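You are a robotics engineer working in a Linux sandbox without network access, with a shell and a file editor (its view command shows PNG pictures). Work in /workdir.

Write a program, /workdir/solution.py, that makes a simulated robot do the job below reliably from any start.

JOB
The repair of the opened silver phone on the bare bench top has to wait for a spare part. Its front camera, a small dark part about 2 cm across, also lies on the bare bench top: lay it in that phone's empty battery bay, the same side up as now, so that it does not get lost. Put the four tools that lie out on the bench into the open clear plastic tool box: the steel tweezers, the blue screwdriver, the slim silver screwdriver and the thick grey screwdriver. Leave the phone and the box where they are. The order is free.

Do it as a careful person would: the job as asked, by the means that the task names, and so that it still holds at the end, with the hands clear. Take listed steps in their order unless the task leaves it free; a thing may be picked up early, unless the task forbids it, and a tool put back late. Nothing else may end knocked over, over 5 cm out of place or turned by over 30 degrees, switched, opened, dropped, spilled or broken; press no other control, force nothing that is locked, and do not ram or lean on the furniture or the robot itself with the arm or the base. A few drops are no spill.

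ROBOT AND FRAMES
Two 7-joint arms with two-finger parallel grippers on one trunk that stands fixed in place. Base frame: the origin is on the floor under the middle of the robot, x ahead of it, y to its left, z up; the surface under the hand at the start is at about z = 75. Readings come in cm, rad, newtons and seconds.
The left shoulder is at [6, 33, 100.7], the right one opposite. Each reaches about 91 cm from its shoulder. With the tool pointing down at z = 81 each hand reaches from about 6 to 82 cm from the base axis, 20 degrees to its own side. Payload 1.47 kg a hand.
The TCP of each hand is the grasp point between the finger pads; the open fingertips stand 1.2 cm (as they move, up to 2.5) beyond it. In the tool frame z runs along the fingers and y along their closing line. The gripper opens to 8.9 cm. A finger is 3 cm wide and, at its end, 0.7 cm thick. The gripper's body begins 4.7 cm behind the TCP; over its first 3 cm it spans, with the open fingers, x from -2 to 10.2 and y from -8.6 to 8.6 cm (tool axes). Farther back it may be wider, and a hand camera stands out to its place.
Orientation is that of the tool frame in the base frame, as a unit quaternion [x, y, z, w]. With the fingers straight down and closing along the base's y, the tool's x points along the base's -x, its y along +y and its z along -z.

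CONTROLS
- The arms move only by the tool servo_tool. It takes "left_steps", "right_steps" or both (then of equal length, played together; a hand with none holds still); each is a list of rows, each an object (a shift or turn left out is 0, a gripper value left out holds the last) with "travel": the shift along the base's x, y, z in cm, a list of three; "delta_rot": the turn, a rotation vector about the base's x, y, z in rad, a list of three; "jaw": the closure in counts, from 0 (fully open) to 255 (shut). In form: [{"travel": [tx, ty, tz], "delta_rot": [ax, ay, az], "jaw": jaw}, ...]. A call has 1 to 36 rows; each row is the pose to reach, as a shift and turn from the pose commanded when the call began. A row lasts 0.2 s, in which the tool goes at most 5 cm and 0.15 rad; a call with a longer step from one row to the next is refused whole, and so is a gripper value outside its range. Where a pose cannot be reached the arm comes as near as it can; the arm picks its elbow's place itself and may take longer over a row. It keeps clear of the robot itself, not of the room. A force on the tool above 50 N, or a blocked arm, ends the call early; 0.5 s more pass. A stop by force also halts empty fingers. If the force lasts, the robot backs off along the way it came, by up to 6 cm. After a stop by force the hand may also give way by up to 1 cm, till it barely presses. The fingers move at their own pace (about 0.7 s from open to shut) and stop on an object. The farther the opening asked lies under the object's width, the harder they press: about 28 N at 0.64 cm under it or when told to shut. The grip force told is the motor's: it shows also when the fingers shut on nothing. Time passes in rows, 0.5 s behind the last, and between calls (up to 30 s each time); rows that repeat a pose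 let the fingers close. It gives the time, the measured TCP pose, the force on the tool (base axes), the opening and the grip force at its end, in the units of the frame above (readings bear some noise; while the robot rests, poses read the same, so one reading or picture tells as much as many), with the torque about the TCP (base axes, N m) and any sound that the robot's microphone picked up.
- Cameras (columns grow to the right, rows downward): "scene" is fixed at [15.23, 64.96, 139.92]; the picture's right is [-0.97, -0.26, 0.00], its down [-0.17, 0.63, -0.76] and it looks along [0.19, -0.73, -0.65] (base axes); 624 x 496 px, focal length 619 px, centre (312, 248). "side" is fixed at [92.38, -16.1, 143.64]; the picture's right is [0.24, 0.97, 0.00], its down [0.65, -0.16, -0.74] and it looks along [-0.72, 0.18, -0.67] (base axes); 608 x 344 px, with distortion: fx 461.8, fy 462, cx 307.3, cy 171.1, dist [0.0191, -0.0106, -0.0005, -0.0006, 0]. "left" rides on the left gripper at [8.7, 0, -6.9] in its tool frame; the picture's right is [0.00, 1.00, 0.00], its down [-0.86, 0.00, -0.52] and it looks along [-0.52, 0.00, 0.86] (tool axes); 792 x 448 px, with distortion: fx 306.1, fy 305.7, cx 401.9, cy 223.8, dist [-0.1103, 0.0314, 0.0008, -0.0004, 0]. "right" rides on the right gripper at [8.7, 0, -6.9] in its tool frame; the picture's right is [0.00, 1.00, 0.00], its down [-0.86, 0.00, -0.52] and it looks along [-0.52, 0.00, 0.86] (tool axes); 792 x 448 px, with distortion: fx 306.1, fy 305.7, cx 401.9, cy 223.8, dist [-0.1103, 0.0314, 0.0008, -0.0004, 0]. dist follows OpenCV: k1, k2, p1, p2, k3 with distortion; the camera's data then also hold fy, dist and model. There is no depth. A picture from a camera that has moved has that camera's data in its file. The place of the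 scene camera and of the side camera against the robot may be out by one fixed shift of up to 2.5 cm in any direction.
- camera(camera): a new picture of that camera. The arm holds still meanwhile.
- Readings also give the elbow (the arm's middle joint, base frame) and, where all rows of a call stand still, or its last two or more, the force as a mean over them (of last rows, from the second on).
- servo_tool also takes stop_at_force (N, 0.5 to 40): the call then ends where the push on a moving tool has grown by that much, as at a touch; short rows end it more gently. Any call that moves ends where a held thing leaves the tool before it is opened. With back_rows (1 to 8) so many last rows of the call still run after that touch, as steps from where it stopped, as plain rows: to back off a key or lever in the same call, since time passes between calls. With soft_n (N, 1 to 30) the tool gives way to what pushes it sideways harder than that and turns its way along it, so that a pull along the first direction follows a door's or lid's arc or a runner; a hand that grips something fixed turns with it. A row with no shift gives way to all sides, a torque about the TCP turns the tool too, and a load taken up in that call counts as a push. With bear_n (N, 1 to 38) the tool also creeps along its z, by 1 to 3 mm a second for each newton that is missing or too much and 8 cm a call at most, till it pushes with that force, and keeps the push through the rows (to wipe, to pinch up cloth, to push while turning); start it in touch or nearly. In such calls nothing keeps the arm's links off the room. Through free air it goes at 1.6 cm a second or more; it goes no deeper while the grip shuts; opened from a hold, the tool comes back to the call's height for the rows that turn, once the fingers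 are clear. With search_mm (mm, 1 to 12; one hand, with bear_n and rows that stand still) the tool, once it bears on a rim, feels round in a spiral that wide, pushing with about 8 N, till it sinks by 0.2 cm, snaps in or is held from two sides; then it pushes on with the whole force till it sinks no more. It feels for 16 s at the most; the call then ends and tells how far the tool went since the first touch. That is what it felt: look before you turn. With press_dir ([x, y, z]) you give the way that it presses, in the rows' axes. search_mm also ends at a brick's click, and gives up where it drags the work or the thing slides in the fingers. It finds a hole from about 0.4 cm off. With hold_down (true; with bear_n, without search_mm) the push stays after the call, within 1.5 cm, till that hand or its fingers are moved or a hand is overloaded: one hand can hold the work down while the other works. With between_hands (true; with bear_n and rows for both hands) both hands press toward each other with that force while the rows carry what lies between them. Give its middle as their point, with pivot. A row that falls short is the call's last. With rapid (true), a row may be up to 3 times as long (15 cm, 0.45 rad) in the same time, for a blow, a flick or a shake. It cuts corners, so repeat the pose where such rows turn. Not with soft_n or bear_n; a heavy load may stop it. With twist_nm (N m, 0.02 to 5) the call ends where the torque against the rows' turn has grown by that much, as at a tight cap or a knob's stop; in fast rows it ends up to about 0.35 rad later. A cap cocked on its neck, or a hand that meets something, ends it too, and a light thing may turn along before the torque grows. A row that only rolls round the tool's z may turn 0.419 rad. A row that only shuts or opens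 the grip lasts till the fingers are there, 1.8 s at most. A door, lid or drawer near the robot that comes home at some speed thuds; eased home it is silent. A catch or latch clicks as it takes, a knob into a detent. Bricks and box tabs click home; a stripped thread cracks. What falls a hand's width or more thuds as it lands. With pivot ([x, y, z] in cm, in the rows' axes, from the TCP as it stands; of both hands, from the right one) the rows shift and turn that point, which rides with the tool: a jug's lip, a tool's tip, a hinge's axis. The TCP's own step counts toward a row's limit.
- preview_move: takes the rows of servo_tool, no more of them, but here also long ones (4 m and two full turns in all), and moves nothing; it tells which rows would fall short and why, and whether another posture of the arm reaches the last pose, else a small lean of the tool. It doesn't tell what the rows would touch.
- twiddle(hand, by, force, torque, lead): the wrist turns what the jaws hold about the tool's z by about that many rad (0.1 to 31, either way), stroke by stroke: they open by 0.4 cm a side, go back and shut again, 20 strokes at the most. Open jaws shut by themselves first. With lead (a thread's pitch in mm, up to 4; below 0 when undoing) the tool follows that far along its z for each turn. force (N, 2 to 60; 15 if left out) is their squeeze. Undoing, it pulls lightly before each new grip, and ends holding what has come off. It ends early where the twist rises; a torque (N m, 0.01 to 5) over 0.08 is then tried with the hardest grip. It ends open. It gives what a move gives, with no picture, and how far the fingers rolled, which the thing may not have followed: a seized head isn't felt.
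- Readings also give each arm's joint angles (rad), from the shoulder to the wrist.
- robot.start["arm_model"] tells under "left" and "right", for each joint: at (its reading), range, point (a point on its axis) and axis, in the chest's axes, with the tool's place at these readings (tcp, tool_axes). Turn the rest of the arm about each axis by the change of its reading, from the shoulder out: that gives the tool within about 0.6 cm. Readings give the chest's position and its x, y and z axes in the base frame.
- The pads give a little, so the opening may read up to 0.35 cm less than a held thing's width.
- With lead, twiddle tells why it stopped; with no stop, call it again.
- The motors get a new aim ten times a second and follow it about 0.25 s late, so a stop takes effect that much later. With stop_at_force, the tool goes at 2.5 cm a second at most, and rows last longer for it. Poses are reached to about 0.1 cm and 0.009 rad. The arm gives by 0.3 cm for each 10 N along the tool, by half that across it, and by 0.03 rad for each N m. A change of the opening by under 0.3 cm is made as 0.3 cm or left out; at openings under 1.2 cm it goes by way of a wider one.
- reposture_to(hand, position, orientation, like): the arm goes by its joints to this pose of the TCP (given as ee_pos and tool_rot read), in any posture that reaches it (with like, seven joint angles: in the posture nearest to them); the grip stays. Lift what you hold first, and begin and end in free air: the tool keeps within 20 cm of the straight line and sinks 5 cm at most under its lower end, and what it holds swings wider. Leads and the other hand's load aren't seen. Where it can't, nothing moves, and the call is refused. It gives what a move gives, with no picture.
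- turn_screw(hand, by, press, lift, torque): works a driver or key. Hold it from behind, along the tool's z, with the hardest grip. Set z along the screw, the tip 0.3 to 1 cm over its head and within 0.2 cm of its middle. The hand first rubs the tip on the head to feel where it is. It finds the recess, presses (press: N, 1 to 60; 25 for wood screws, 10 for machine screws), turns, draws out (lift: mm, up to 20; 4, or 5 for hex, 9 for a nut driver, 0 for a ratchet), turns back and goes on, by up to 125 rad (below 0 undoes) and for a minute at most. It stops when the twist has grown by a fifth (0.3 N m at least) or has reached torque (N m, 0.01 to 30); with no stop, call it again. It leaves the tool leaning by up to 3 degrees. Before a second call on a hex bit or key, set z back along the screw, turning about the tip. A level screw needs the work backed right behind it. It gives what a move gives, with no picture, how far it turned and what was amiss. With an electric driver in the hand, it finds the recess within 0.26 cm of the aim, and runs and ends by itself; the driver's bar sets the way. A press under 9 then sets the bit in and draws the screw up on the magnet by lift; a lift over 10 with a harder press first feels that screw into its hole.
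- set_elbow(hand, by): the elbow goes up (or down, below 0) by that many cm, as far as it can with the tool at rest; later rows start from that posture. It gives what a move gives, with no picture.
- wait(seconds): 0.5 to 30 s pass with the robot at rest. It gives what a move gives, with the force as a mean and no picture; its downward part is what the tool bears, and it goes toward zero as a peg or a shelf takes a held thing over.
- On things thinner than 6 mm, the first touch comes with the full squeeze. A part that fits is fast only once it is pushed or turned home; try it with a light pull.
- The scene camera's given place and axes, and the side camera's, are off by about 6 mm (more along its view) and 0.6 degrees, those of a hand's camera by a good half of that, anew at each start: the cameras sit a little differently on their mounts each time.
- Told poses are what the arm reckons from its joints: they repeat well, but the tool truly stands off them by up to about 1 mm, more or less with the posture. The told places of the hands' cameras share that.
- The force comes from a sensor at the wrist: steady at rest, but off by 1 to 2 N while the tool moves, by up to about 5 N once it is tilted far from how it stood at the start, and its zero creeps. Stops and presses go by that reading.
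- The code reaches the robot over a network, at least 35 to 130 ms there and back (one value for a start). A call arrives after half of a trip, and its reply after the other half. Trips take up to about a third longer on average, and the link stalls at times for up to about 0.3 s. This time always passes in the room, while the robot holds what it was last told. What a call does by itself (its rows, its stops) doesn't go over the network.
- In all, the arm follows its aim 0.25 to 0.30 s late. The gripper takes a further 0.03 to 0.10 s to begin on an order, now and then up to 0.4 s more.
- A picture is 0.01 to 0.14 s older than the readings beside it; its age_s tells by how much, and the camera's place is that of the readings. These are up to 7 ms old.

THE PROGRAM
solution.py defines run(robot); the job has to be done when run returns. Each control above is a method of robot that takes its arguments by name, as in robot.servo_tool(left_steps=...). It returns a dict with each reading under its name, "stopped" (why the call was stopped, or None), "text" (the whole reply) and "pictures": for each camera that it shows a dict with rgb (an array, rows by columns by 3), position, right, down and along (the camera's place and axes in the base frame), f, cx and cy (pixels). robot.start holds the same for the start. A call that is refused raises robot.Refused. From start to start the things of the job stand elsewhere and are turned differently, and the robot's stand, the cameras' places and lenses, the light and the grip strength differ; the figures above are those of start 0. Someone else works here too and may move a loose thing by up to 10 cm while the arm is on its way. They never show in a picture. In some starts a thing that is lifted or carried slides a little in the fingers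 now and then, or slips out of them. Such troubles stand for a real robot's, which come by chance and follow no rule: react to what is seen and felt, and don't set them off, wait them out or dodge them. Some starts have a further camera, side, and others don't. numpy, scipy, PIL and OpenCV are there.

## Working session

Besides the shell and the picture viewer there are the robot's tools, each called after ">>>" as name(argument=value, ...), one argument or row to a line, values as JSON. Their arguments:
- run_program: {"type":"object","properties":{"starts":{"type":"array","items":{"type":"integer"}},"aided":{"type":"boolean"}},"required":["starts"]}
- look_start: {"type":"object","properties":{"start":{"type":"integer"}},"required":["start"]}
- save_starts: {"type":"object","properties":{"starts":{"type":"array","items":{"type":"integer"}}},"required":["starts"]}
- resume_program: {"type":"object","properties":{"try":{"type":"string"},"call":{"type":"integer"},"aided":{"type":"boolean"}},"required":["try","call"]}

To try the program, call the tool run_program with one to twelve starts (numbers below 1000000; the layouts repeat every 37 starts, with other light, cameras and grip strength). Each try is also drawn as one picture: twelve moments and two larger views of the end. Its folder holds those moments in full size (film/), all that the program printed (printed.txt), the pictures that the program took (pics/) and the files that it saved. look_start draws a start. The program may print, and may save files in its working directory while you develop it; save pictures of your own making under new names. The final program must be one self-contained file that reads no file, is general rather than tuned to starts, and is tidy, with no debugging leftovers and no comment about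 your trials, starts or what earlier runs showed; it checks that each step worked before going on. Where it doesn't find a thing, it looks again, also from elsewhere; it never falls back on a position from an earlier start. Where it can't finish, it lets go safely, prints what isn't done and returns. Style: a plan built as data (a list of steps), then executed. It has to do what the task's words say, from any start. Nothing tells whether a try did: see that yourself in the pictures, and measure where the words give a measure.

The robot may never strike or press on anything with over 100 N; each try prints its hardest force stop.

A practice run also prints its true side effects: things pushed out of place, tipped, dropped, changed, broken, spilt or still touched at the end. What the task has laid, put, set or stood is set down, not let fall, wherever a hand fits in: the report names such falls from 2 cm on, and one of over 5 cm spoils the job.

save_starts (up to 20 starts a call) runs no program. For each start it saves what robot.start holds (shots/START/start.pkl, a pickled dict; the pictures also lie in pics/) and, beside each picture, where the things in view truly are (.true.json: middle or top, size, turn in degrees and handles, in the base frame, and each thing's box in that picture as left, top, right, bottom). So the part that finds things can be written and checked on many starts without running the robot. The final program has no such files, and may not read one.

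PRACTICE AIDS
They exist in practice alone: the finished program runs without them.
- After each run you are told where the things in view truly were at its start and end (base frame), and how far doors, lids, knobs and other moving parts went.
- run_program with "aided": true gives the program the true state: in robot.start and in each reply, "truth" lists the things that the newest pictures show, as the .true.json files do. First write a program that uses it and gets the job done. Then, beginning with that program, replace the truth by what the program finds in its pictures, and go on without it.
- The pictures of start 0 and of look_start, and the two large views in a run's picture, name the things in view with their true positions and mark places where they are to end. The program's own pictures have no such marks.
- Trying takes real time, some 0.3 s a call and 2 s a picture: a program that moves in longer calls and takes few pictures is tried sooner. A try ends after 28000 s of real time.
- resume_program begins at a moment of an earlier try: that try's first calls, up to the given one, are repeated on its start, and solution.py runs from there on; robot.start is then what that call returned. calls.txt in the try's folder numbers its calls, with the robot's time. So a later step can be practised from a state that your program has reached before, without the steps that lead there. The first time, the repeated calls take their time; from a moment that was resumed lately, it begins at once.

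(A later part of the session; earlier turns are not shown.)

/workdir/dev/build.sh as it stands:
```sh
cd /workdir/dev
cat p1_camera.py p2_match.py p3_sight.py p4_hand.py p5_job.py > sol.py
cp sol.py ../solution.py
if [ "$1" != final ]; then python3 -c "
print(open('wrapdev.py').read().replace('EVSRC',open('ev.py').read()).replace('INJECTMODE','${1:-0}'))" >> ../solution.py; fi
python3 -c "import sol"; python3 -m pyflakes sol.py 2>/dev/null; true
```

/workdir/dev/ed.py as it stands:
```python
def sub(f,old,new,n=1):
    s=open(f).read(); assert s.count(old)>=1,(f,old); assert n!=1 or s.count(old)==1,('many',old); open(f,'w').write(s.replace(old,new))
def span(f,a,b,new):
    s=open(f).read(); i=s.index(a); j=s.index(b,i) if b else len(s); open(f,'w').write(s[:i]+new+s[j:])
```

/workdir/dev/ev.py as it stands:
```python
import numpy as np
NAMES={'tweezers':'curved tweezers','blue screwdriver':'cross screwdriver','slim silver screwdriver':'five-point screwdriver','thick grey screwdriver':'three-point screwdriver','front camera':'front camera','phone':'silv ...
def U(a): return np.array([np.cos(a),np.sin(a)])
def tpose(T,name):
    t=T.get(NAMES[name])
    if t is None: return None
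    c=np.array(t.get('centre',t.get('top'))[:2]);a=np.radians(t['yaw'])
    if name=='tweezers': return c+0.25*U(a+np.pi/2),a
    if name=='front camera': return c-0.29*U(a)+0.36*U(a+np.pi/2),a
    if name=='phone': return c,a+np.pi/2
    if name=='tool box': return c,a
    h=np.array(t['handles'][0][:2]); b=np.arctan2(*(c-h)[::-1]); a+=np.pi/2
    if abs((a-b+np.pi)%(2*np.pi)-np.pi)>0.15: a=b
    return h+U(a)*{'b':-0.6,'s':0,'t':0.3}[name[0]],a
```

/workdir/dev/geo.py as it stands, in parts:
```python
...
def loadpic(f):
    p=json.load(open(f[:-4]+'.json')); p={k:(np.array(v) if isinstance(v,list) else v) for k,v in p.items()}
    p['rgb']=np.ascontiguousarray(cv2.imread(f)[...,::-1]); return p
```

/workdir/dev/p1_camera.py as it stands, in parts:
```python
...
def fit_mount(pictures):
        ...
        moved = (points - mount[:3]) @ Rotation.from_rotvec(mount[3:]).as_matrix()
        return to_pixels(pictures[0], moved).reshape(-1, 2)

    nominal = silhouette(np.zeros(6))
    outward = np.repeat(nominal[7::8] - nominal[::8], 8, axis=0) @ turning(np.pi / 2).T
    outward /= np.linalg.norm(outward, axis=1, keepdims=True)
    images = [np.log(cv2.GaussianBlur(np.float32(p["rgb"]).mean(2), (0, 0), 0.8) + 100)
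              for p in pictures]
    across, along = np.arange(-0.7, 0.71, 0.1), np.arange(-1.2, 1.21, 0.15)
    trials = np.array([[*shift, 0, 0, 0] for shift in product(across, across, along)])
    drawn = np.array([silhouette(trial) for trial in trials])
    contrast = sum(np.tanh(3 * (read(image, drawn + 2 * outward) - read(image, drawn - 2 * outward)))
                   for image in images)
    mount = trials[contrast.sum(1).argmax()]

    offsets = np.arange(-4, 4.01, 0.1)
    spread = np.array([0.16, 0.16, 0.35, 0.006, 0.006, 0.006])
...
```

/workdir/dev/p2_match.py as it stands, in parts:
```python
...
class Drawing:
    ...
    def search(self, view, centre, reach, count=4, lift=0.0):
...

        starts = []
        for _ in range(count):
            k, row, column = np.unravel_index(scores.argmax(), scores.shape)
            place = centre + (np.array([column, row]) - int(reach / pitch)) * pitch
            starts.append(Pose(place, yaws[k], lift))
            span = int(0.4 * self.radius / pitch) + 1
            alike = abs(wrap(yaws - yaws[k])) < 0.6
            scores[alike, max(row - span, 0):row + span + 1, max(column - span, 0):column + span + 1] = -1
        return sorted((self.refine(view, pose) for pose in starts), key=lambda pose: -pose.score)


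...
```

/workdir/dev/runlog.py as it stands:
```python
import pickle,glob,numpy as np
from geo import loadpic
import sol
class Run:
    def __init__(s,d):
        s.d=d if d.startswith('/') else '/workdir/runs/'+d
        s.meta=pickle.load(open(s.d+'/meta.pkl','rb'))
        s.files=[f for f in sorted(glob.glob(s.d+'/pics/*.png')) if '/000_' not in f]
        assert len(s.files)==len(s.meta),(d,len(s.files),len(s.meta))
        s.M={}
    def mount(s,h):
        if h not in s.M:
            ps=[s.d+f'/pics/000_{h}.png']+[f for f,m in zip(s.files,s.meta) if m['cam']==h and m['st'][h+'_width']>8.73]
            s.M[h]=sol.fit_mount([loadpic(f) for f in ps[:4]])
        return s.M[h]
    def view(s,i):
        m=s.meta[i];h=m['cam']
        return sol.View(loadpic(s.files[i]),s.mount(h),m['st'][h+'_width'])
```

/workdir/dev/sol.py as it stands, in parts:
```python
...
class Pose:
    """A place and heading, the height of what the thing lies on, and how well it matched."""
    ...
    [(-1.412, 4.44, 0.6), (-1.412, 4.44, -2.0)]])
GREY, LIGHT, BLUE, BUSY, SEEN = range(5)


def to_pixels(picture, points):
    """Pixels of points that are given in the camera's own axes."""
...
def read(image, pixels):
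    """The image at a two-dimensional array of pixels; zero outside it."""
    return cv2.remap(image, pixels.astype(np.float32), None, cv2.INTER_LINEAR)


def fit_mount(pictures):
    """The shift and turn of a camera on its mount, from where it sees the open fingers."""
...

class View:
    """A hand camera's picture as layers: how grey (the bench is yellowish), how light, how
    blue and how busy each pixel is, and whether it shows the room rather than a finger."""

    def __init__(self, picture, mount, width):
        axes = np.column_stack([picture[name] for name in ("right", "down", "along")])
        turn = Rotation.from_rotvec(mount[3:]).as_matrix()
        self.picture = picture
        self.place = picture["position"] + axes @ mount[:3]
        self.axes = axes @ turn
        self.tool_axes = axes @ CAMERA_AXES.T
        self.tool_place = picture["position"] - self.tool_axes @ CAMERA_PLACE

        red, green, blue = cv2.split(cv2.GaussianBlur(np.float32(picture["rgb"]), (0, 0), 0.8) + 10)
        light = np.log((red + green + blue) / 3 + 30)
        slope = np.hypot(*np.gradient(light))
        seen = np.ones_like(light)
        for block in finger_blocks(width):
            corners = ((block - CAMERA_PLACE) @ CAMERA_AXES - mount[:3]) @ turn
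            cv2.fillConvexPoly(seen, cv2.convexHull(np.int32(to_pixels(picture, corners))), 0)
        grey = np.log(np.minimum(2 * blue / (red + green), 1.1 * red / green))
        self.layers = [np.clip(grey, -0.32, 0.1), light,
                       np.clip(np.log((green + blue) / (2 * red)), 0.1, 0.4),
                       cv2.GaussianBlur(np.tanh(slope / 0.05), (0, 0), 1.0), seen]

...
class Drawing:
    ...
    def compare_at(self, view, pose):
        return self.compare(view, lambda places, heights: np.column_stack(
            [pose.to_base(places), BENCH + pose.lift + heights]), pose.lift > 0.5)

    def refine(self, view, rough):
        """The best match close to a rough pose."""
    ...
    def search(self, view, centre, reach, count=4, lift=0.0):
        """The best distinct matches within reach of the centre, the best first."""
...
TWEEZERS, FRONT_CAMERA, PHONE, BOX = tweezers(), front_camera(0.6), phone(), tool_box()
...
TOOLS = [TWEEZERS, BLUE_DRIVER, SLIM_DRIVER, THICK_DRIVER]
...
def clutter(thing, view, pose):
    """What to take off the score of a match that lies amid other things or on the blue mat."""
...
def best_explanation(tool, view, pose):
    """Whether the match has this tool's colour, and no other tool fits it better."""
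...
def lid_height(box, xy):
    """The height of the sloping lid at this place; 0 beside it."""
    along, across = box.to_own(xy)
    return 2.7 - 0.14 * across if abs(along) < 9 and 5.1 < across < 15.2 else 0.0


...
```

```bash
cd /workdir/dev; cat t13.py | head -40; grep -n "def loadpic" -A8 geo.py; ls ../shots/3/pics
```

```text
import sys,glob,pickle,cv2
cv2.setNumThreads(1)
from runlog import *
from sol import *
from ev import tpose
from multiprocessing import Pool
def plain(thing,view,pose):
    around = layers_at(view, pose, border(thing.outlines, 0.9), thing.drawing.height)
    if len(around[BUSY]) < 20: return 0,1
    return np.mean((around[BUSY] < 0.4) & (around[LIGHT] > np.percentile(around[LIGHT], 80) - 0.45)), np.mean(around[BLUE] > 0.2)
def one(d):
    out=[]
    try: R=Run(d)
    except Exception as e: return out
    ii=[i for i,m in enumerate(R.meta) if m['tag'].startswith('survey')]
    ii=sorted(set(ii[:2]+ii[-2:]+(ii[2:12:2] if '016' in d else [])))
    for i in ii:
        v=R.view(i); T=R.meta[i]['T']; box=Pose(*tpose(T,'tool box'))
        c=np.array([46.0, np.clip(v.place[1], -30, 12)])
        for th in TOOLS+[FRONT_CAMERA]:
            P=Pose(*tpose(T,th.name))
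            for p in th.drawing.search(v,c,25,8):
                if th is FRONT_CAMERA and gap([Pose(*tpose(T,'phone')).to_own(p.xy)],PHONE.outlines)<0.3: continue
                if th in TOOLS:
                    if box.encloses(p.xy,TRAY+0.8): continue
                    if lid_height(box,p.xy): p=th.drawing.search(v,p.xy,1.5,2,lid_height(box,p.xy))[0]
                if p.score<0.45 or th.drawing.compare_at(v,p)[1]<0.6: continue
                pl,bl=plain(th,v,p)
                if pl<0.4 or bl>0.2: continue
                if th in TOOLS and not best_explanation(th,v,p): continue
                out.append((th.name[:5],bool(p.near(P,7 if th in TOOLS else 2)),round(p.score-clutter(th,v,p),2),round(float(pl),2),round(float(p.lift),1),d[-11:],i,p.xy.round(0).tolist(),bool(p.near(P,1.5,0.3))))
    return out
if __name__=='__main__':
    ds=sorted(glob.glob('/workdir/runs/01[2-7]_*'))
    with Pool(2) as P: res=sum(P.map(one,ds,1),[])
    pickle.dump(res,open('/tmp/t13.pkl','wb'))
    for n in ('tweez','blue ','slim ','thick','front'):
        print(n,'true',[(float(r[2]),r[3],r[4]) for r in sorted((r for r in res if r[0]==n and r[-1]),key=lambda r:r[2])[:5]],np.percentile([r[2] for r in res if r[0]==n and r[-1]],[20,50]))
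        for r in sorted((r for r in res if r[0]==n and not r[1]),key=lambda r:-r[2])[:3]: print('    ',float(r[2]),*r[3:-1])
29:def loadpic(f):
30-    p=json.load(open(f[:-4]+'.json')); p={k:(np.array(v) if isinstance(v,list) else v) for k,v in p.items()}
31-    p['rgb']=np.ascontiguousarray(cv2.imread(f)[...,::-1]); return p
000_left.json
000_left.png
000_left.true.json
000_right.json
000_right.png
000_right.true.json
000_scene.json
000_scene.png
000_scene.true.json
000_side.json
000_side.png
000_side.true.json
```

```bash
cd /workdir/dev; cat > t20.py <<'E'
import glob,cv2,json,re,pickle
from geo import loadpic
from sol import *
fs={}
for f in sorted(glob.glob('/workdir/runs/*/pics/000_[lr]*.png')+glob.glob('/workdir/shots/*/pics/000_[lr]*.png')):
    n=int(re.search(r'(\d+)/pics',f)[1]); fs[n,f[-9:-4].strip('_')]=f
rows=[]
for (n,h),f in sorted(fs.items()):
    p=loadpic(f); v=View(p,np.zeros(6),8.88); im=cv2.GaussianBlur(np.float32(p['rgb']),(0,0),2)+10
    seen=v.layers[SEEN]>0; px=im[seen]; c=np.log(px[:,[0,2]]/px[:,1:2])
    ok=(px.mean(1)>60)&(abs(c[:,0]-0.03)<0.25)&(abs(c[:,1]+0.17)<0.25)
    med=np.median(c[ok],0)
    pts=np.array([[x,y,75] for x in np.arange(33,46) for y in np.arange(-22,12)]); q=to_pixels(p,(pts-v.place)@v.axes); b=read(im,q[None])[0]; s=read(v.layers[SEEN],q[None])[0]>0.99; b=b[s]; bc=np.median(np.log(b[:,[0,2]]/b[:,1:2]),0)
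    rows.append((n,h[0]=='r',*bc,*med,np.median(b[:,1]),np.median(abs(np.float32(p['rgb'])+10-im)[seen]),len(b)))
r=np.array(rows); pickle.dump(r,open('/tmp/t20.pkl','wb'))
np.set_printoptions(precision=3,suppress=True,linewidth=150)
print(len(r)); print(np.percentile(r[:,2:],[0,5,50,95,100],axis=0)); print(r[r[:,0]==120]); d=r[:,4:6]-r[:,2:4]; print(np.percentile(d,[0,5,50,95,100],axis=0)); print(np.corrcoef(r[:,2],r[:,3])[0,1], r[:,2:4].std(0))
print(r[np.argsort(r[:,2])[[0,1,2,3,-3,-2,-1]],:4])
E
python3 t20.py
```

```text
162
[[    nan     nan  -0.056  -0.19      nan   0.904   0.   ]
 [    nan     nan  -0.003  -0.169     nan   1.074 269.55 ]
 [    nan     nan   0.039  -0.132     nan   1.554 442.   ]
 [    nan     nan   0.081  -0.093     nan   2.283 442.   ]
 [    nan     nan   0.119  -0.077     nan   2.669 442.   ]]
[[120.      0.      0.021  -0.134   0.02   -0.13  176.462   2.138 433.   ]
 [120.      1.     -0.056  -0.08   -0.056  -0.077 144.587   1.368 442.   ]]
[[nan nan]
 [nan nan]
 [nan nan]
 [nan nan]
 [nan nan]]
nan [nan nan]
[[120.      1.     -0.056  -0.08 ]
 [163.      1.     -0.036  -0.097]
 [ 79.      1.     -0.026  -0.098]
 [  5.      1.     -0.019  -0.125]
 [161.      1.        nan     nan]
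 [ 40.      1.        nan     nan]
 [154.      1.        nan     nan]]
numpy/_core/fromnumeric.py:3860: RuntimeWarning: Mean of empty slice.
  return _methods._mean(a, axis=axis, dtype=dtype,
numpy/_core/_methods.py:136: RuntimeWarning: invalid value encountered in divide
  ret = um.true_divide(
numpy/_core/_methods.py:144: RuntimeWarning: invalid value encountered in divide
  ret = ret.dtype.type(ret / rcount)
```

```bash
cd /workdir/dev; cat > t21.py <<'E'
import glob,cv2,collections
from runlog import *
from sol import *
res=collections.defaultdict(list)
def est(rgb):
    px=np.float32(cv2.resize(rgb,None,fx=0.25,fy=0.25,interpolation=cv2.INTER_AREA)).reshape(-1,3)+10
    c=np.log(px/px[:,1:2])-(0.04,0,-0.13)
    ok=(px[:,1]>70)&(abs(c).max(1)<0.2)
    return np.median(c[ok],0)[[0,2]],ok.mean()
for d in sorted(glob.glob('/workdir/runs/019*')+glob.glob('/workdir/runs/022*')):
    R=Run(d); e=[est(cv2.imread(f)[...,::-1]) for f in R.files]
    for h in ('left','right'):
        ii=[i for i,m in enumerate(R.meta) if m['cam']==h]; ref=np.median([e[i][0] for i in ii],0)
        for i in ii: res[h[0]+R.meta[i]['tag'].split(':')[0]].append((*(e[i][0]-ref),e[i][1]))
        s=est(cv2.imread(d+f'/pics/000_{h}.png')[...,::-1]); res[h[0]+'start'].append((*(s[0]-ref),s[1]))
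np.set_printoptions(precision=3,suppress=True,linewidth=150)
for k,v in res.items(): print(k,len(v),np.min(v,0),np.max(v,0))
E
python3 t21.py
```

```text
linspect 44 [-0.002 -0.001  0.745] [0.003 0.004 0.872]
lpick 56 [-0.002 -0.01   0.7  ] [0.006 0.011 0.907]
llay 22 [-0.002  0.     0.776] [0.    0.008 0.885]
lstart 22 [-0.004 -0.002  0.665] [0.003 0.027 0.806]
rsurvey 106 [-0.007 -0.006  0.46 ] [0.005 0.018 0.799]
rinspect 113 [-0.001 -0.006  0.573] [0.007 0.008 0.755]
rpick 192 [-0.005 -0.02   0.623] [0.004 0.009 0.925]
rlay 174 [-0.011 -0.017  0.653] [0.003 0.065 0.916]
rstart 22 [-0.    -0.014  0.649] [ 0.006 -0.001  0.758]
```

```bash
cd /workdir/dev; cp sol.py sol_old.py; python3 - <<'E'
from ed import *
sub('p1_camera.py','''GREY, LIGHT, BLUE, BUSY, SEEN = range(5)
''','''BENCH_TINT = np.float32([1.04, 1.0, 0.88])
GREY, LIGHT, BLUE, BUSY, SEEN = range(5)
''')
sub('p1_camera.py','''class View:''','''def true_colours(picture):
    """The smoothed picture without its colour cast, judged by the bench, which fills most of it."""
    rgb = cv2.GaussianBlur(np.float32(picture["rgb"]), (0, 0), 0.8) + 10
    green = rgb[..., 1]
    casts = rgb / green[..., None] / BENCH_TINT
    bench = (green > green.mean() / 2) & (np.abs(np.log(casts)).max(2) < 0.2)
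    return rgb / np.median(casts[bench], axis=0) if bench.any() else rgb


class View:''')
sub('p1_camera.py','''cv2.split(cv2.GaussianBlur(np.float32(picture["rgb"]), (0, 0), 0.8) + 10)''','cv2.split(true_colours(picture))')
E
bash build.sh; cat > t22.py <<'E'
import sys,glob,pickle,cv2,collections
cv2.setNumThreads(1)
from runlog import *
from sol import *
import sol_old
from ev import tpose
from multiprocessing import Pool
ALL=TOOLS+[FRONT_CAMERA,BOX,PHONE]
def spoil(p,mode):
    im=np.float32(p['rgb']); rng=np.random.default_rng(1)
    if mode=='dark': im=im*0.7+rng.normal(0,2.5,im.shape)
    if mode=='bright': im=im*1.2
    if mode=='blur': im=cv2.GaussianBlur(im,(0,0),0.8)
    if mode=='noise': im=im+rng.normal(0,4,im.shape)
    return dict(p,rgb=np.uint8(np.clip(im,0,255)))
def one(d):
    out=[]; R=Run(d); done=set()
    for i,m in enumerate(R.meta):
        kind,nm=m['tag'].split(':'); h=m['cam']; w=m['st'][h+'_width']
        if m['tag']=='survey:': things=ALL
        elif kind=='pick' and w>8 and m['tag'] not in done: things=[t for t in ALL if t.name==nm]
        elif kind=='inspect': things=[PHONE if h=='left' else BOX]
        else: continue
        done.add(m['tag']); p=loadpic(R.files[i])
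        for mode in MODES:
            v=(sol_old.View if mode=='old' else View)(spoil(p,mode),R.mount(h),w)
            for th in things:
                P=Pose(*tpose(m['T'],th.name))
                if th in TOOLS: P.lift=lid_height(Pose(*tpose(m['T'],'tool box')),P.xy)
                if th.drawing.compare_at(v,P)[1]<0.7: continue
                q=th.drawing.refine(v,P); s=q.score-(0 if th is BOX else clutter(th,v,q))
                if th in TOOLS and not best_explanation(th,v,q): s=0
                out.append((d[-8:],kind,i,th.name,mode,s-th.least_score))
    return out
MODES=['old','new','dark','bright','blur','noise']
if __name__=='__main__':
    ds=sorted(sum((glob.glob(f'/workdir/runs/{a}*') for a in sys.argv[1:]),[]))
    with Pool(2) as P: res=sum(P.map(one,ds,1),[])
    pickle.dump(res,open('/tmp/t22.pkl','wb'))
    for kind in ('survey','pick','inspect'):
        for th in ALL:
            line=''
            for mode in MODES:
                per=collections.defaultdict(list)
                for r in res:
                    if r[1]==kind and r[3]==th.name and r[4]==mode: per[r[0]].append(r[5])
                if not per: continue
                x=sorted(((max if kind=='survey' else min)(v),k) for k,v in per.items())
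                line+=' | %s %.2f %.2f %.2f'%(mode,x[0][0],x[1][0],x[len(x)//2][0])+(' '+x[0][1][-3:] if mode=='new' else '')
            if line: print(kind[:4],th.name[:5],line)
E
time python3 t22.py 018 019 022
```

```text
surv tweez  | old -0.03 0.16 0.29 | new 0.16 0.24 0.29 127 | dark 0.14 0.22 0.28 | bright 0.16 0.20 0.29 | blur 0.13 0.21 0.26 | noise 0.15 0.23 0.28
surv blue   | old 0.09 0.12 0.19 | new 0.10 0.14 0.18 t93 | dark 0.10 0.14 0.17 | bright -0.03 0.12 0.17 | blur 0.07 0.11 0.15 | noise 0.10 0.14 0.17
surv slim   | old 0.09 0.13 0.19 | new 0.13 0.14 0.19 t93 | dark 0.12 0.14 0.19 | bright -0.59 0.13 0.18 | blur 0.11 0.12 0.17 | noise 0.12 0.13 0.18
surv thick  | old 0.08 0.09 0.17 | new 0.10 0.11 0.17 t79 | dark 0.09 0.11 0.16 | bright 0.06 0.09 0.16 | blur 0.08 0.10 0.15 | noise 0.09 0.10 0.16
surv front  | old -0.03 0.03 0.19 | new -0.03 0.03 0.19 111 | dark -0.04 0.01 0.18 | bright -0.02 0.03 0.19 | blur -0.04 0.01 0.17 | noise -0.03 0.03 0.19
surv tool   | old 0.09 0.09 0.24 | new 0.09 0.09 0.24 t88 | dark 0.06 0.08 0.21 | bright -0.03 0.09 0.24 | blur 0.07 0.07 0.23 | noise 0.06 0.08 0.21
surv phone  | old 0.16 0.17 0.25 | new 0.16 0.17 0.25 t87 | dark 0.17 0.18 0.27 | bright 0.15 0.17 0.23 | blur 0.15 0.18 0.25 | noise 0.15 0.16 0.24
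pick tweez  | old 0.26 0.27 0.32 | new 0.26 0.27 0.32 t54 | dark 0.25 0.26 0.31 | bright 0.26 0.28 0.32 | blur 0.25 0.26 0.31 | noise 0.25 0.26 0.31
pick blue   | old 0.16 0.16 0.19 | new 0.16 0.17 0.19 t63 | dark 0.15 0.16 0.19 | bright 0.14 0.14 0.18 | blur 0.14 0.14 0.18 | noise 0.16 0.17 0.19
pick slim   | old 0.15 0.17 0.19 | new 0.17 0.18 0.19 t79 | dark 0.16 0.17 0.18 | bright 0.15 0.16 0.18 | blur 0.17 0.17 0.19 | noise 0.16 0.17 0.18
pick thick  | old 0.09 0.12 0.18 | new 0.09 0.12 0.18 t63 | dark 0.08 0.11 0.17 | bright 0.09 0.09 0.17 | blur 0.07 0.10 0.18 | noise 0.09 0.12 0.17
pick front  | old 0.11 0.12 0.21 | new 0.11 0.12 0.21 t85 | dark 0.11 0.12 0.21 | bright 0.12 0.13 0.21 | blur 0.12 0.13 0.21 | noise 0.11 0.12 0.21
insp tool   | old 0.10 0.14 0.25 | new 0.10 0.14 0.25 t78 | dark 0.08 0.13 0.22 | bright -0.02 0.04 0.25 | blur 0.10 0.14 0.25 | noise 0.08 0.13 0.22
insp phone  | old 0.23 0.23 0.24 | new 0.23 0.23 0.24 t61 | dark 0.23 0.23 0.24 | bright 0.23 0.23 0.24 | blur 0.24 0.24 0.25 | noise 0.22 0.23 0.24
real	6m1.991s
user	11m47.811s
sys	0m0.512s
```

>>> save_starts(
  starts=[185,186,187,188,189,190,191,192,193,194,195,196,197,198,199,200,201,202,203,204],
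)

```text
shots/185: start.pkl, pics/000_scene.true.json, pics/000_right.true.json, pics/000_left.true.json, pics/000_side.true.json
shots/186: start.pkl, pics/000_scene.true.json, pics/000_right.true.json, pics/000_left.true.json, pics/000_side.true.json
shots/187: start.pkl, pics/000_scene.true.json, pics/000_right.true.json, pics/000_left.true.json, pics/000_side.true.json
shots/188: start.pkl, pics/000_scene.true.json, pics/000_right.true.json, pics/000_left.true.json, pics/000_side.true.json
shots/189: start.pkl, pics/000_scene.true.json, pics/000_right.true.json, pics/000_left.true.json, pics/000_side.true.json
shots/190: start.pkl, pics/000_scene.true.json, pics/000_right.true.json, pics/000_left.true.json, pics/000_side.true.json
shots/191: start.pkl, pics/000_scene.true.json, pics/000_right.true.json, pics/000_left.true.json, pics/000_side.true.json
shots/192: start.pkl, pics/000_scene.true.json, pics/000_right.true.json, pics/000_left.true.json, pics/000_side.true.json
shots/193: start.pkl, pics/000_scene.true.json, pics/000_right.true.json, pics/000_left.true.json, pics/000_side.true.json
shots/194: start.pkl, pics/000_scene.true.json, pics/000_right.true.json, pics/000_left.true.json, pics/000_side.true.json
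shots/195: start.pkl, pics/000_scene.true.json, pics/000_right.true.json, pics/000_left.true.json, pics/000_side.true.json
shots/196: start.pkl, pics/000_scene.true.json, pics/000_right.true.json, pics/000_left.true.json, pics/000_side.true.json
shots/197: start.pkl, pics/000_scene.true.json, pics/000_right.true.json, pics/000_left.true.json, pics/000_side.true.json
shots/198: start.pkl, pics/000_scene.true.json, pics/000_right.true.json, pics/000_left.true.json, pics/000_side.true.json
shots/199: start.pkl, pics/000_scene.true.json, pics/000_right.true.json, pics/000_left.true.json, pics/000_side.true.json
shots/200: start.pkl, pics/000_scene.true.json, pics/000_right.true.json, pics/000_left.true.json, pics/000_side.true.json
shots/201: start.pkl, pics/000_scene.true.json, pics/000_right.true.json, pics/000_left.true.json, pics/000_side.true.json
shots/202: start.pkl, pics/000_scene.true.json, pics/000_right.true.json, pics/000_left.true.json, pics/000_side.true.json
shots/203: start.pkl, pics/000_scene.true.json, pics/000_right.true.json, pics/000_left.true.json, pics/000_side.true.json
shots/204: start.pkl, pics/000_scene.true.json, pics/000_right.true.json, pics/000_left.true.json, pics/000_side.true.json
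```

>>> save_starts(
  starts=[229,230,231,232,233,234,235,236,237,238,239,240,241,242,243,244,245,246,247,248],
)

```text
shots/229: start.pkl, pics/000_scene.true.json, pics/000_right.true.json, pics/000_left.true.json, pics/000_side.true.json
shots/230: start.pkl, pics/000_scene.true.json, pics/000_right.true.json, pics/000_left.true.json, pics/000_side.true.json
shots/231: start.pkl, pics/000_scene.true.json, pics/000_right.true.json, pics/000_left.true.json, pics/000_side.true.json
shots/232: start.pkl, pics/000_scene.true.json, pics/000_right.true.json, pics/000_left.true.json, pics/000_side.true.json
shots/233: start.pkl, pics/000_scene.true.json, pics/000_right.true.json, pics/000_left.true.json, pics/000_side.true.json
shots/234: start.pkl, pics/000_scene.true.json, pics/000_right.true.json, pics/000_left.true.json, pics/000_side.true.json
shots/235: start.pkl, pics/000_scene.true.json, pics/000_right.true.json, pics/000_left.true.json, pics/000_side.true.json
shots/236: start.pkl, pics/000_scene.true.json, pics/000_right.true.json, pics/000_left.true.json, pics/000_side.true.json
shots/237: start.pkl, pics/000_scene.true.json, pics/000_right.true.json, pics/000_left.true.json, pics/000_side.true.json
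shots/238: start.pkl, pics/000_scene.true.json, pics/000_right.true.json, pics/000_left.true.json, pics/000_side.true.json
shots/239: start.pkl, pics/000_scene.true.json, pics/000_right.true.json, pics/000_left.true.json, pics/000_side.true.json
shots/240: start.pkl, pics/000_scene.true.json, pics/000_right.true.json, pics/000_left.true.json, pics/000_side.true.json
shots/241: start.pkl, pics/000_scene.true.json, pics/000_right.true.json, pics/000_left.true.json, pics/000_side.true.json
shots/242: start.pkl, pics/000_scene.true.json, pics/000_right.true.json, pics/000_left.true.json, pics/000_side.true.json
shots/243: start.pkl, pics/000_scene.true.json, pics/000_right.true.json, pics/000_left.true.json, pics/000_side.true.json
shots/244: start.pkl, pics/000_scene.true.json, pics/000_right.true.json, pics/000_left.true.json, pics/000_side.true.json
shots/245: start.pkl, pics/000_scene.true.json, pics/000_right.true.json, pics/000_left.true.json, pics/000_side.true.json
shots/246: start.pkl, pics/000_scene.true.json, pics/000_right.true.json, pics/000_left.true.json, pics/000_side.true.json
shots/247: start.pkl, pics/000_scene.true.json, pics/000_right.true.json, pics/000_left.true.json, pics/000_side.true.json
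shots/248: start.pkl, pics/000_scene.true.json, pics/000_right.true.json, pics/000_left.true.json, pics/000_side.true.json
```

>>> save_starts(
  starts=[370000,370001,370002,370003,370004,370005,370006,370007,370015,370016,370017,370018,370019,370020,370021,370022,370023,370024,370025,370026],
)

```text
shots/370000: start.pkl, pics/000_scene.true.json, pics/000_right.true.json, pics/000_left.true.json, pics/000_side.true.json
shots/370001: start.pkl, pics/000_scene.true.json, pics/000_right.true.json, pics/000_left.true.json, pics/000_side.true.json
shots/370002: start.pkl, pics/000_scene.true.json, pics/000_right.true.json, pics/000_left.true.json, pics/000_side.true.json
shots/370003: start.pkl, pics/000_scene.true.json, pics/000_right.true.json, pics/000_left.true.json, pics/000_side.true.json
shots/370004: start.pkl, pics/000_scene.true.json, pics/000_right.true.json, pics/000_left.true.json, pics/000_side.true.json
shots/370005: start.pkl, pics/000_scene.true.json, pics/000_right.true.json, pics/000_left.true.json, pics/000_side.true.json
shots/370006: start.pkl, pics/000_scene.true.json, pics/000_right.true.json, pics/000_left.true.json, pics/000_side.true.json
shots/370007: start.pkl, pics/000_scene.true.json, pics/000_right.true.json, pics/000_left.true.json, pics/000_side.true.json
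shots/370015: start.pkl, pics/000_scene.true.json, pics/000_right.true.json, pics/000_left.true.json, pics/000_side.true.json
shots/370016: start.pkl, pics/000_scene.true.json, pics/000_right.true.json, pics/000_left.true.json, pics/000_side.true.json
shots/370017: start.pkl, pics/000_scene.true.json, pics/000_right.true.json, pics/000_left.true.json, pics/000_side.true.json
shots/370018: start.pkl, pics/000_scene.true.json, pics/000_right.true.json, pics/000_left.true.json, pics/000_side.true.json
shots/370019: start.pkl, pics/000_scene.true.json, pics/000_right.true.json, pics/000_left.true.json, pics/000_side.true.json
shots/370020: start.pkl, pics/000_scene.true.json, pics/000_right.true.json, pics/000_left.true.json, pics/000_side.true.json
shots/370021: start.pkl, pics/000_scene.true.json, pics/000_right.true.json, pics/000_left.true.json, pics/000_side.true.json
shots/370022: start.pkl, pics/000_scene.true.json, pics/000_right.true.json, pics/000_left.true.json, pics/000_side.true.json
shots/370023: start.pkl, pics/000_scene.true.json, pics/000_right.true.json, pics/000_left.true.json, pics/000_side.true.json
shots/370024: start.pkl, pics/000_scene.true.json, pics/000_right.true.json, pics/000_left.true.json, pics/000_side.true.json
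shots/370025: start.pkl, pics/000_scene.true.json, pics/000_right.true.json, pics/000_left.true.json, pics/000_side.true.json
shots/370026: start.pkl, pics/000_scene.true.json, pics/000_right.true.json, pics/000_left.true.json, pics/000_side.true.json
```

```bash
cd /workdir/dev; cat > t23.py <<'E'
import glob,cv2,json,re,pickle
cv2.setNumThreads(1)
from geo import loadpic
from sol import *
from ev import *
from multiprocessing import Pool
ALL=TOOLS+[FRONT_CAMERA,BOX,PHONE]
def one(d):
    n=int(d.split('/')[-1]); T={}
    for f in glob.glob(d+'/pics/*.true.json'):
        j=json.load(open(f)); j=j if isinstance(j,list) else next(v for v in j.values() if isinstance(v,list))
        T.update({t['name']:t for t in j})
    out=[]
    for h in ('left','right'):
        p=loadpic(d+f'/pics/000_{h}.png'); M=fit_mount([p]); v=View(p,M,8.88); raw=np.float32(p['rgb']); im=cv2.GaussianBlur(raw,(0,0),2)
        c=np.log((im+10)/(im[...,1:2]+10)/BENCH_TINT); ok=(im[...,1]>im[...,1].mean()/2)&(abs(c).max(2)<0.2); cast=np.median(c[ok],0)
        g=raw.mean(2); sharp=np.percentile(np.hypot(*np.gradient(g)),99.5)/np.percentile(np.hypot(*np.gradient(cv2.GaussianBlur(g,(0,0),2))),99.5)
        sc={}
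        for th in ALL:
            t=tpose(T,th.name)
            if t is None: continue
            P=Pose(*t)
            if th.drawing.compare_at(v,P)[1]<0.95: continue
            q=th.drawing.refine(v,P); sc[th.name[:5]]=(round(float(q.score-(0 if th is BOX else clutter(th,v,q))-th.least_score),2),round(float(np.linalg.norm(q.xy-P.xy)),2))
        out.append(dict(n=n,h=h,r=cast[0],b=cast[2],lev=np.percentile(im[ok].max(1),80),noise=np.median(abs(raw-im)[ok]),sharp=sharp,f=p['f'],z=p['position'][2],mx=M[0],my=M[1],mz=M[2],sc=sc))
    return out
if __name__=='__main__':
    with Pool(2) as P: res=sum(P.map(one,sorted(glob.glob('/workdir/shots/*')),1),[])
    pickle.dump(res,open('/tmp/t23.pkl','wb'))
    for k in ('r','b','lev','noise','sharp','f','mx','my','mz'):
        s=sorted(res,key=lambda r:r[k]); f=lambda r:'%d%s %.3g'%(r['n'],r['h'][0],r[k])
        print(k,'|',', '.join(map(f,s[:3])),'| med %.3g |'%s[len(s)//2][k],', '.join(map(f,s[-4:])))
    for th in ALL:
        k=th.name[:5]; s=sorted((r for r in res if k in r['sc']),key=lambda r:r['sc'][k])
        print(k,len(s),[(r['n'],r['h'][0],r['sc'][k][0]) for r in s[:6]],'med',s[len(s)//2]['sc'][k][0],'maxerr',max(r['sc'][k][1] for r in s))
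E
time python3 t23.py
```

```text
r | 370015r -0.105, 370002l -0.0861, 233l -0.0857 | med -0.000571 | 7l 0.0522, 148l 0.06, 3l 0.0644, 246r 0.0686
b | 246r -0.0587, 148l -0.0548, 154r -0.0505 | med -0.00456 | 233l 0.0468, 370002l 0.0481, 370020l 0.0485, 370015r 0.0683
lev | 246l 132, 229l 139, 187l 147 | med 180 | 202r 227, 25r 230, 26r 231, 370001l 254
noise | 202l 0.829, 162l 0.878, 196r 0.881 | med 1.44 | 161l 2.26, 370004r 2.28, 237r 2.3, 240l 2.33
sharp | 198l 1.89, 24l 1.92, 248l 1.93 | med 2.51 | 243r 3.38, 19l 3.43, 370000l 3.44, 247l 3.48
f | 0l 306, 0r 306, 1l 306 | med 306 | 8l 306, 8r 306, 9l 306, 9r 306
mx | 20r -0.454, 248r -0.443, 370023l -0.382 | med 0.0209 | 189r 0.277, 153l 0.282, 149r 0.3, 242r 0.38
my | 370016r -0.685, 229l -0.505, 3l -0.469 | med 0.00628 | 190l 0.399, 12l 0.401, 202r 0.407, 148l 0.407
mz | 154l -0.928, 370001l -0.892, 199r -0.886 | med -0.0797 | 194l 0.877, 370001r 0.99, 248r 1.03, 191l 1.14
tweez 183 [(229, 'r', 0.1), (5, 'r', 0.12), (231, 'l', 0.13), (370015, 'l', 0.13), (231, 'r', 0.13), (370023, 'l', 0.13)] med 0.24 maxerr 1.01
blue  180 [(154, 'l', 0.08), (190, 'l', 0.09), (370005, 'l', 0.09), (248, 'l', 0.09), (231, 'l', 0.09), (204, 'l', 0.1)] med 0.18 maxerr 0.78
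slim  137 [(17, 'l', 0.02), (370005, 'l', 0.03), (190, 'l', 0.04), (370017, 'l', 0.04), (248, 'l', 0.05), (370001, 'l', 0.05)] med 0.16 maxerr 1.07
thick 166 [(370026, 'l', -0.37), (248, 'l', -0.32), (26, 'r', -0.04), (370001, 'l', -0.01), (17, 'l', 0.05), (370005, 'l', 0.05)] med 0.16 maxerr 0.93
front 195 [(159, 'r', -0.01), (0, 'r', 0.01), (18, 'r', 0.03), (22, 'r', 0.03), (370000, 'r', 0.04), (3, 'r', 0.04)] med 0.18 maxerr 0.92
tool  64 [(229, 'r', 0.02), (154, 'l', 0.02), (247, 'l', 0.08), (165, 'l', 0.09), (229, 'l', 0.1), (370005, 'r', 0.12)] med 0.22 maxerr 0.91
phone 169 [(148, 'r', -0.07), (153, 'r', 0.05), (239, 'r', 0.06), (202, 'r', 0.06), (242, 'r', 0.07), (166, 'r', 0.09)] med 0.28 maxerr 0.91
real	1m6.544s
user	2m9.518s
sys	0m0.399s
```

```bash
cd /workdir/dev; python3 - <<'E'
from ed import *
sub('p1_camera.py','np.arange(-0.7, 0.71, 0.1), np.arange(-1.2, 1.21, 0.15)','np.arange(-0.9, 0.91, 0.1), np.arange(-1.5, 1.51, 0.15)')
sub('p2_match.py','''            scores[alike, max(row - span, 0):row + span + 1, max(column - span, 0):column + span + 1] = -1
''','''            scores[alike, max(row - span, 0):row + span + 1,
                   max(column - span, 0):column + span + 1] = -1
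''')
E
bash build.sh; python3 t23.py | grep -E "^m[xyz]|tweez|front" | cut -c1-200
```

```text
mx | 20r -0.454, 248r -0.443, 370023l -0.382 | med 0.0183 | 189r 0.277, 153l 0.282, 149r 0.3, 242r 0.38
my | 370016r -0.662, 229l -0.505, 3l -0.469 | med 0.00628 | 190l 0.399, 12l 0.401, 202r 0.407, 148l 0.407
mz | 154l -0.928, 370001l -0.892, 199r -0.886 | med -0.0817 | 194l 0.876, 370001r 0.99, 248r 1.03, 191l 1.14
tweez 183 [(229, 'r', 0.1), (5, 'r', 0.12), (231, 'l', 0.13), (370015, 'l', 0.13), (231, 'r', 0.13), (370023, 'l', 0.13)] med 0.24 maxerr 1.01
front 195 [(159, 'r', -0.01), (0, 'r', 0.01), (18, 'r', 0.03), (22, 'r', 0.03), (370000, 'r', 0.04), (3, 'r', 0.04)] med 0.18 maxerr 0.92
```

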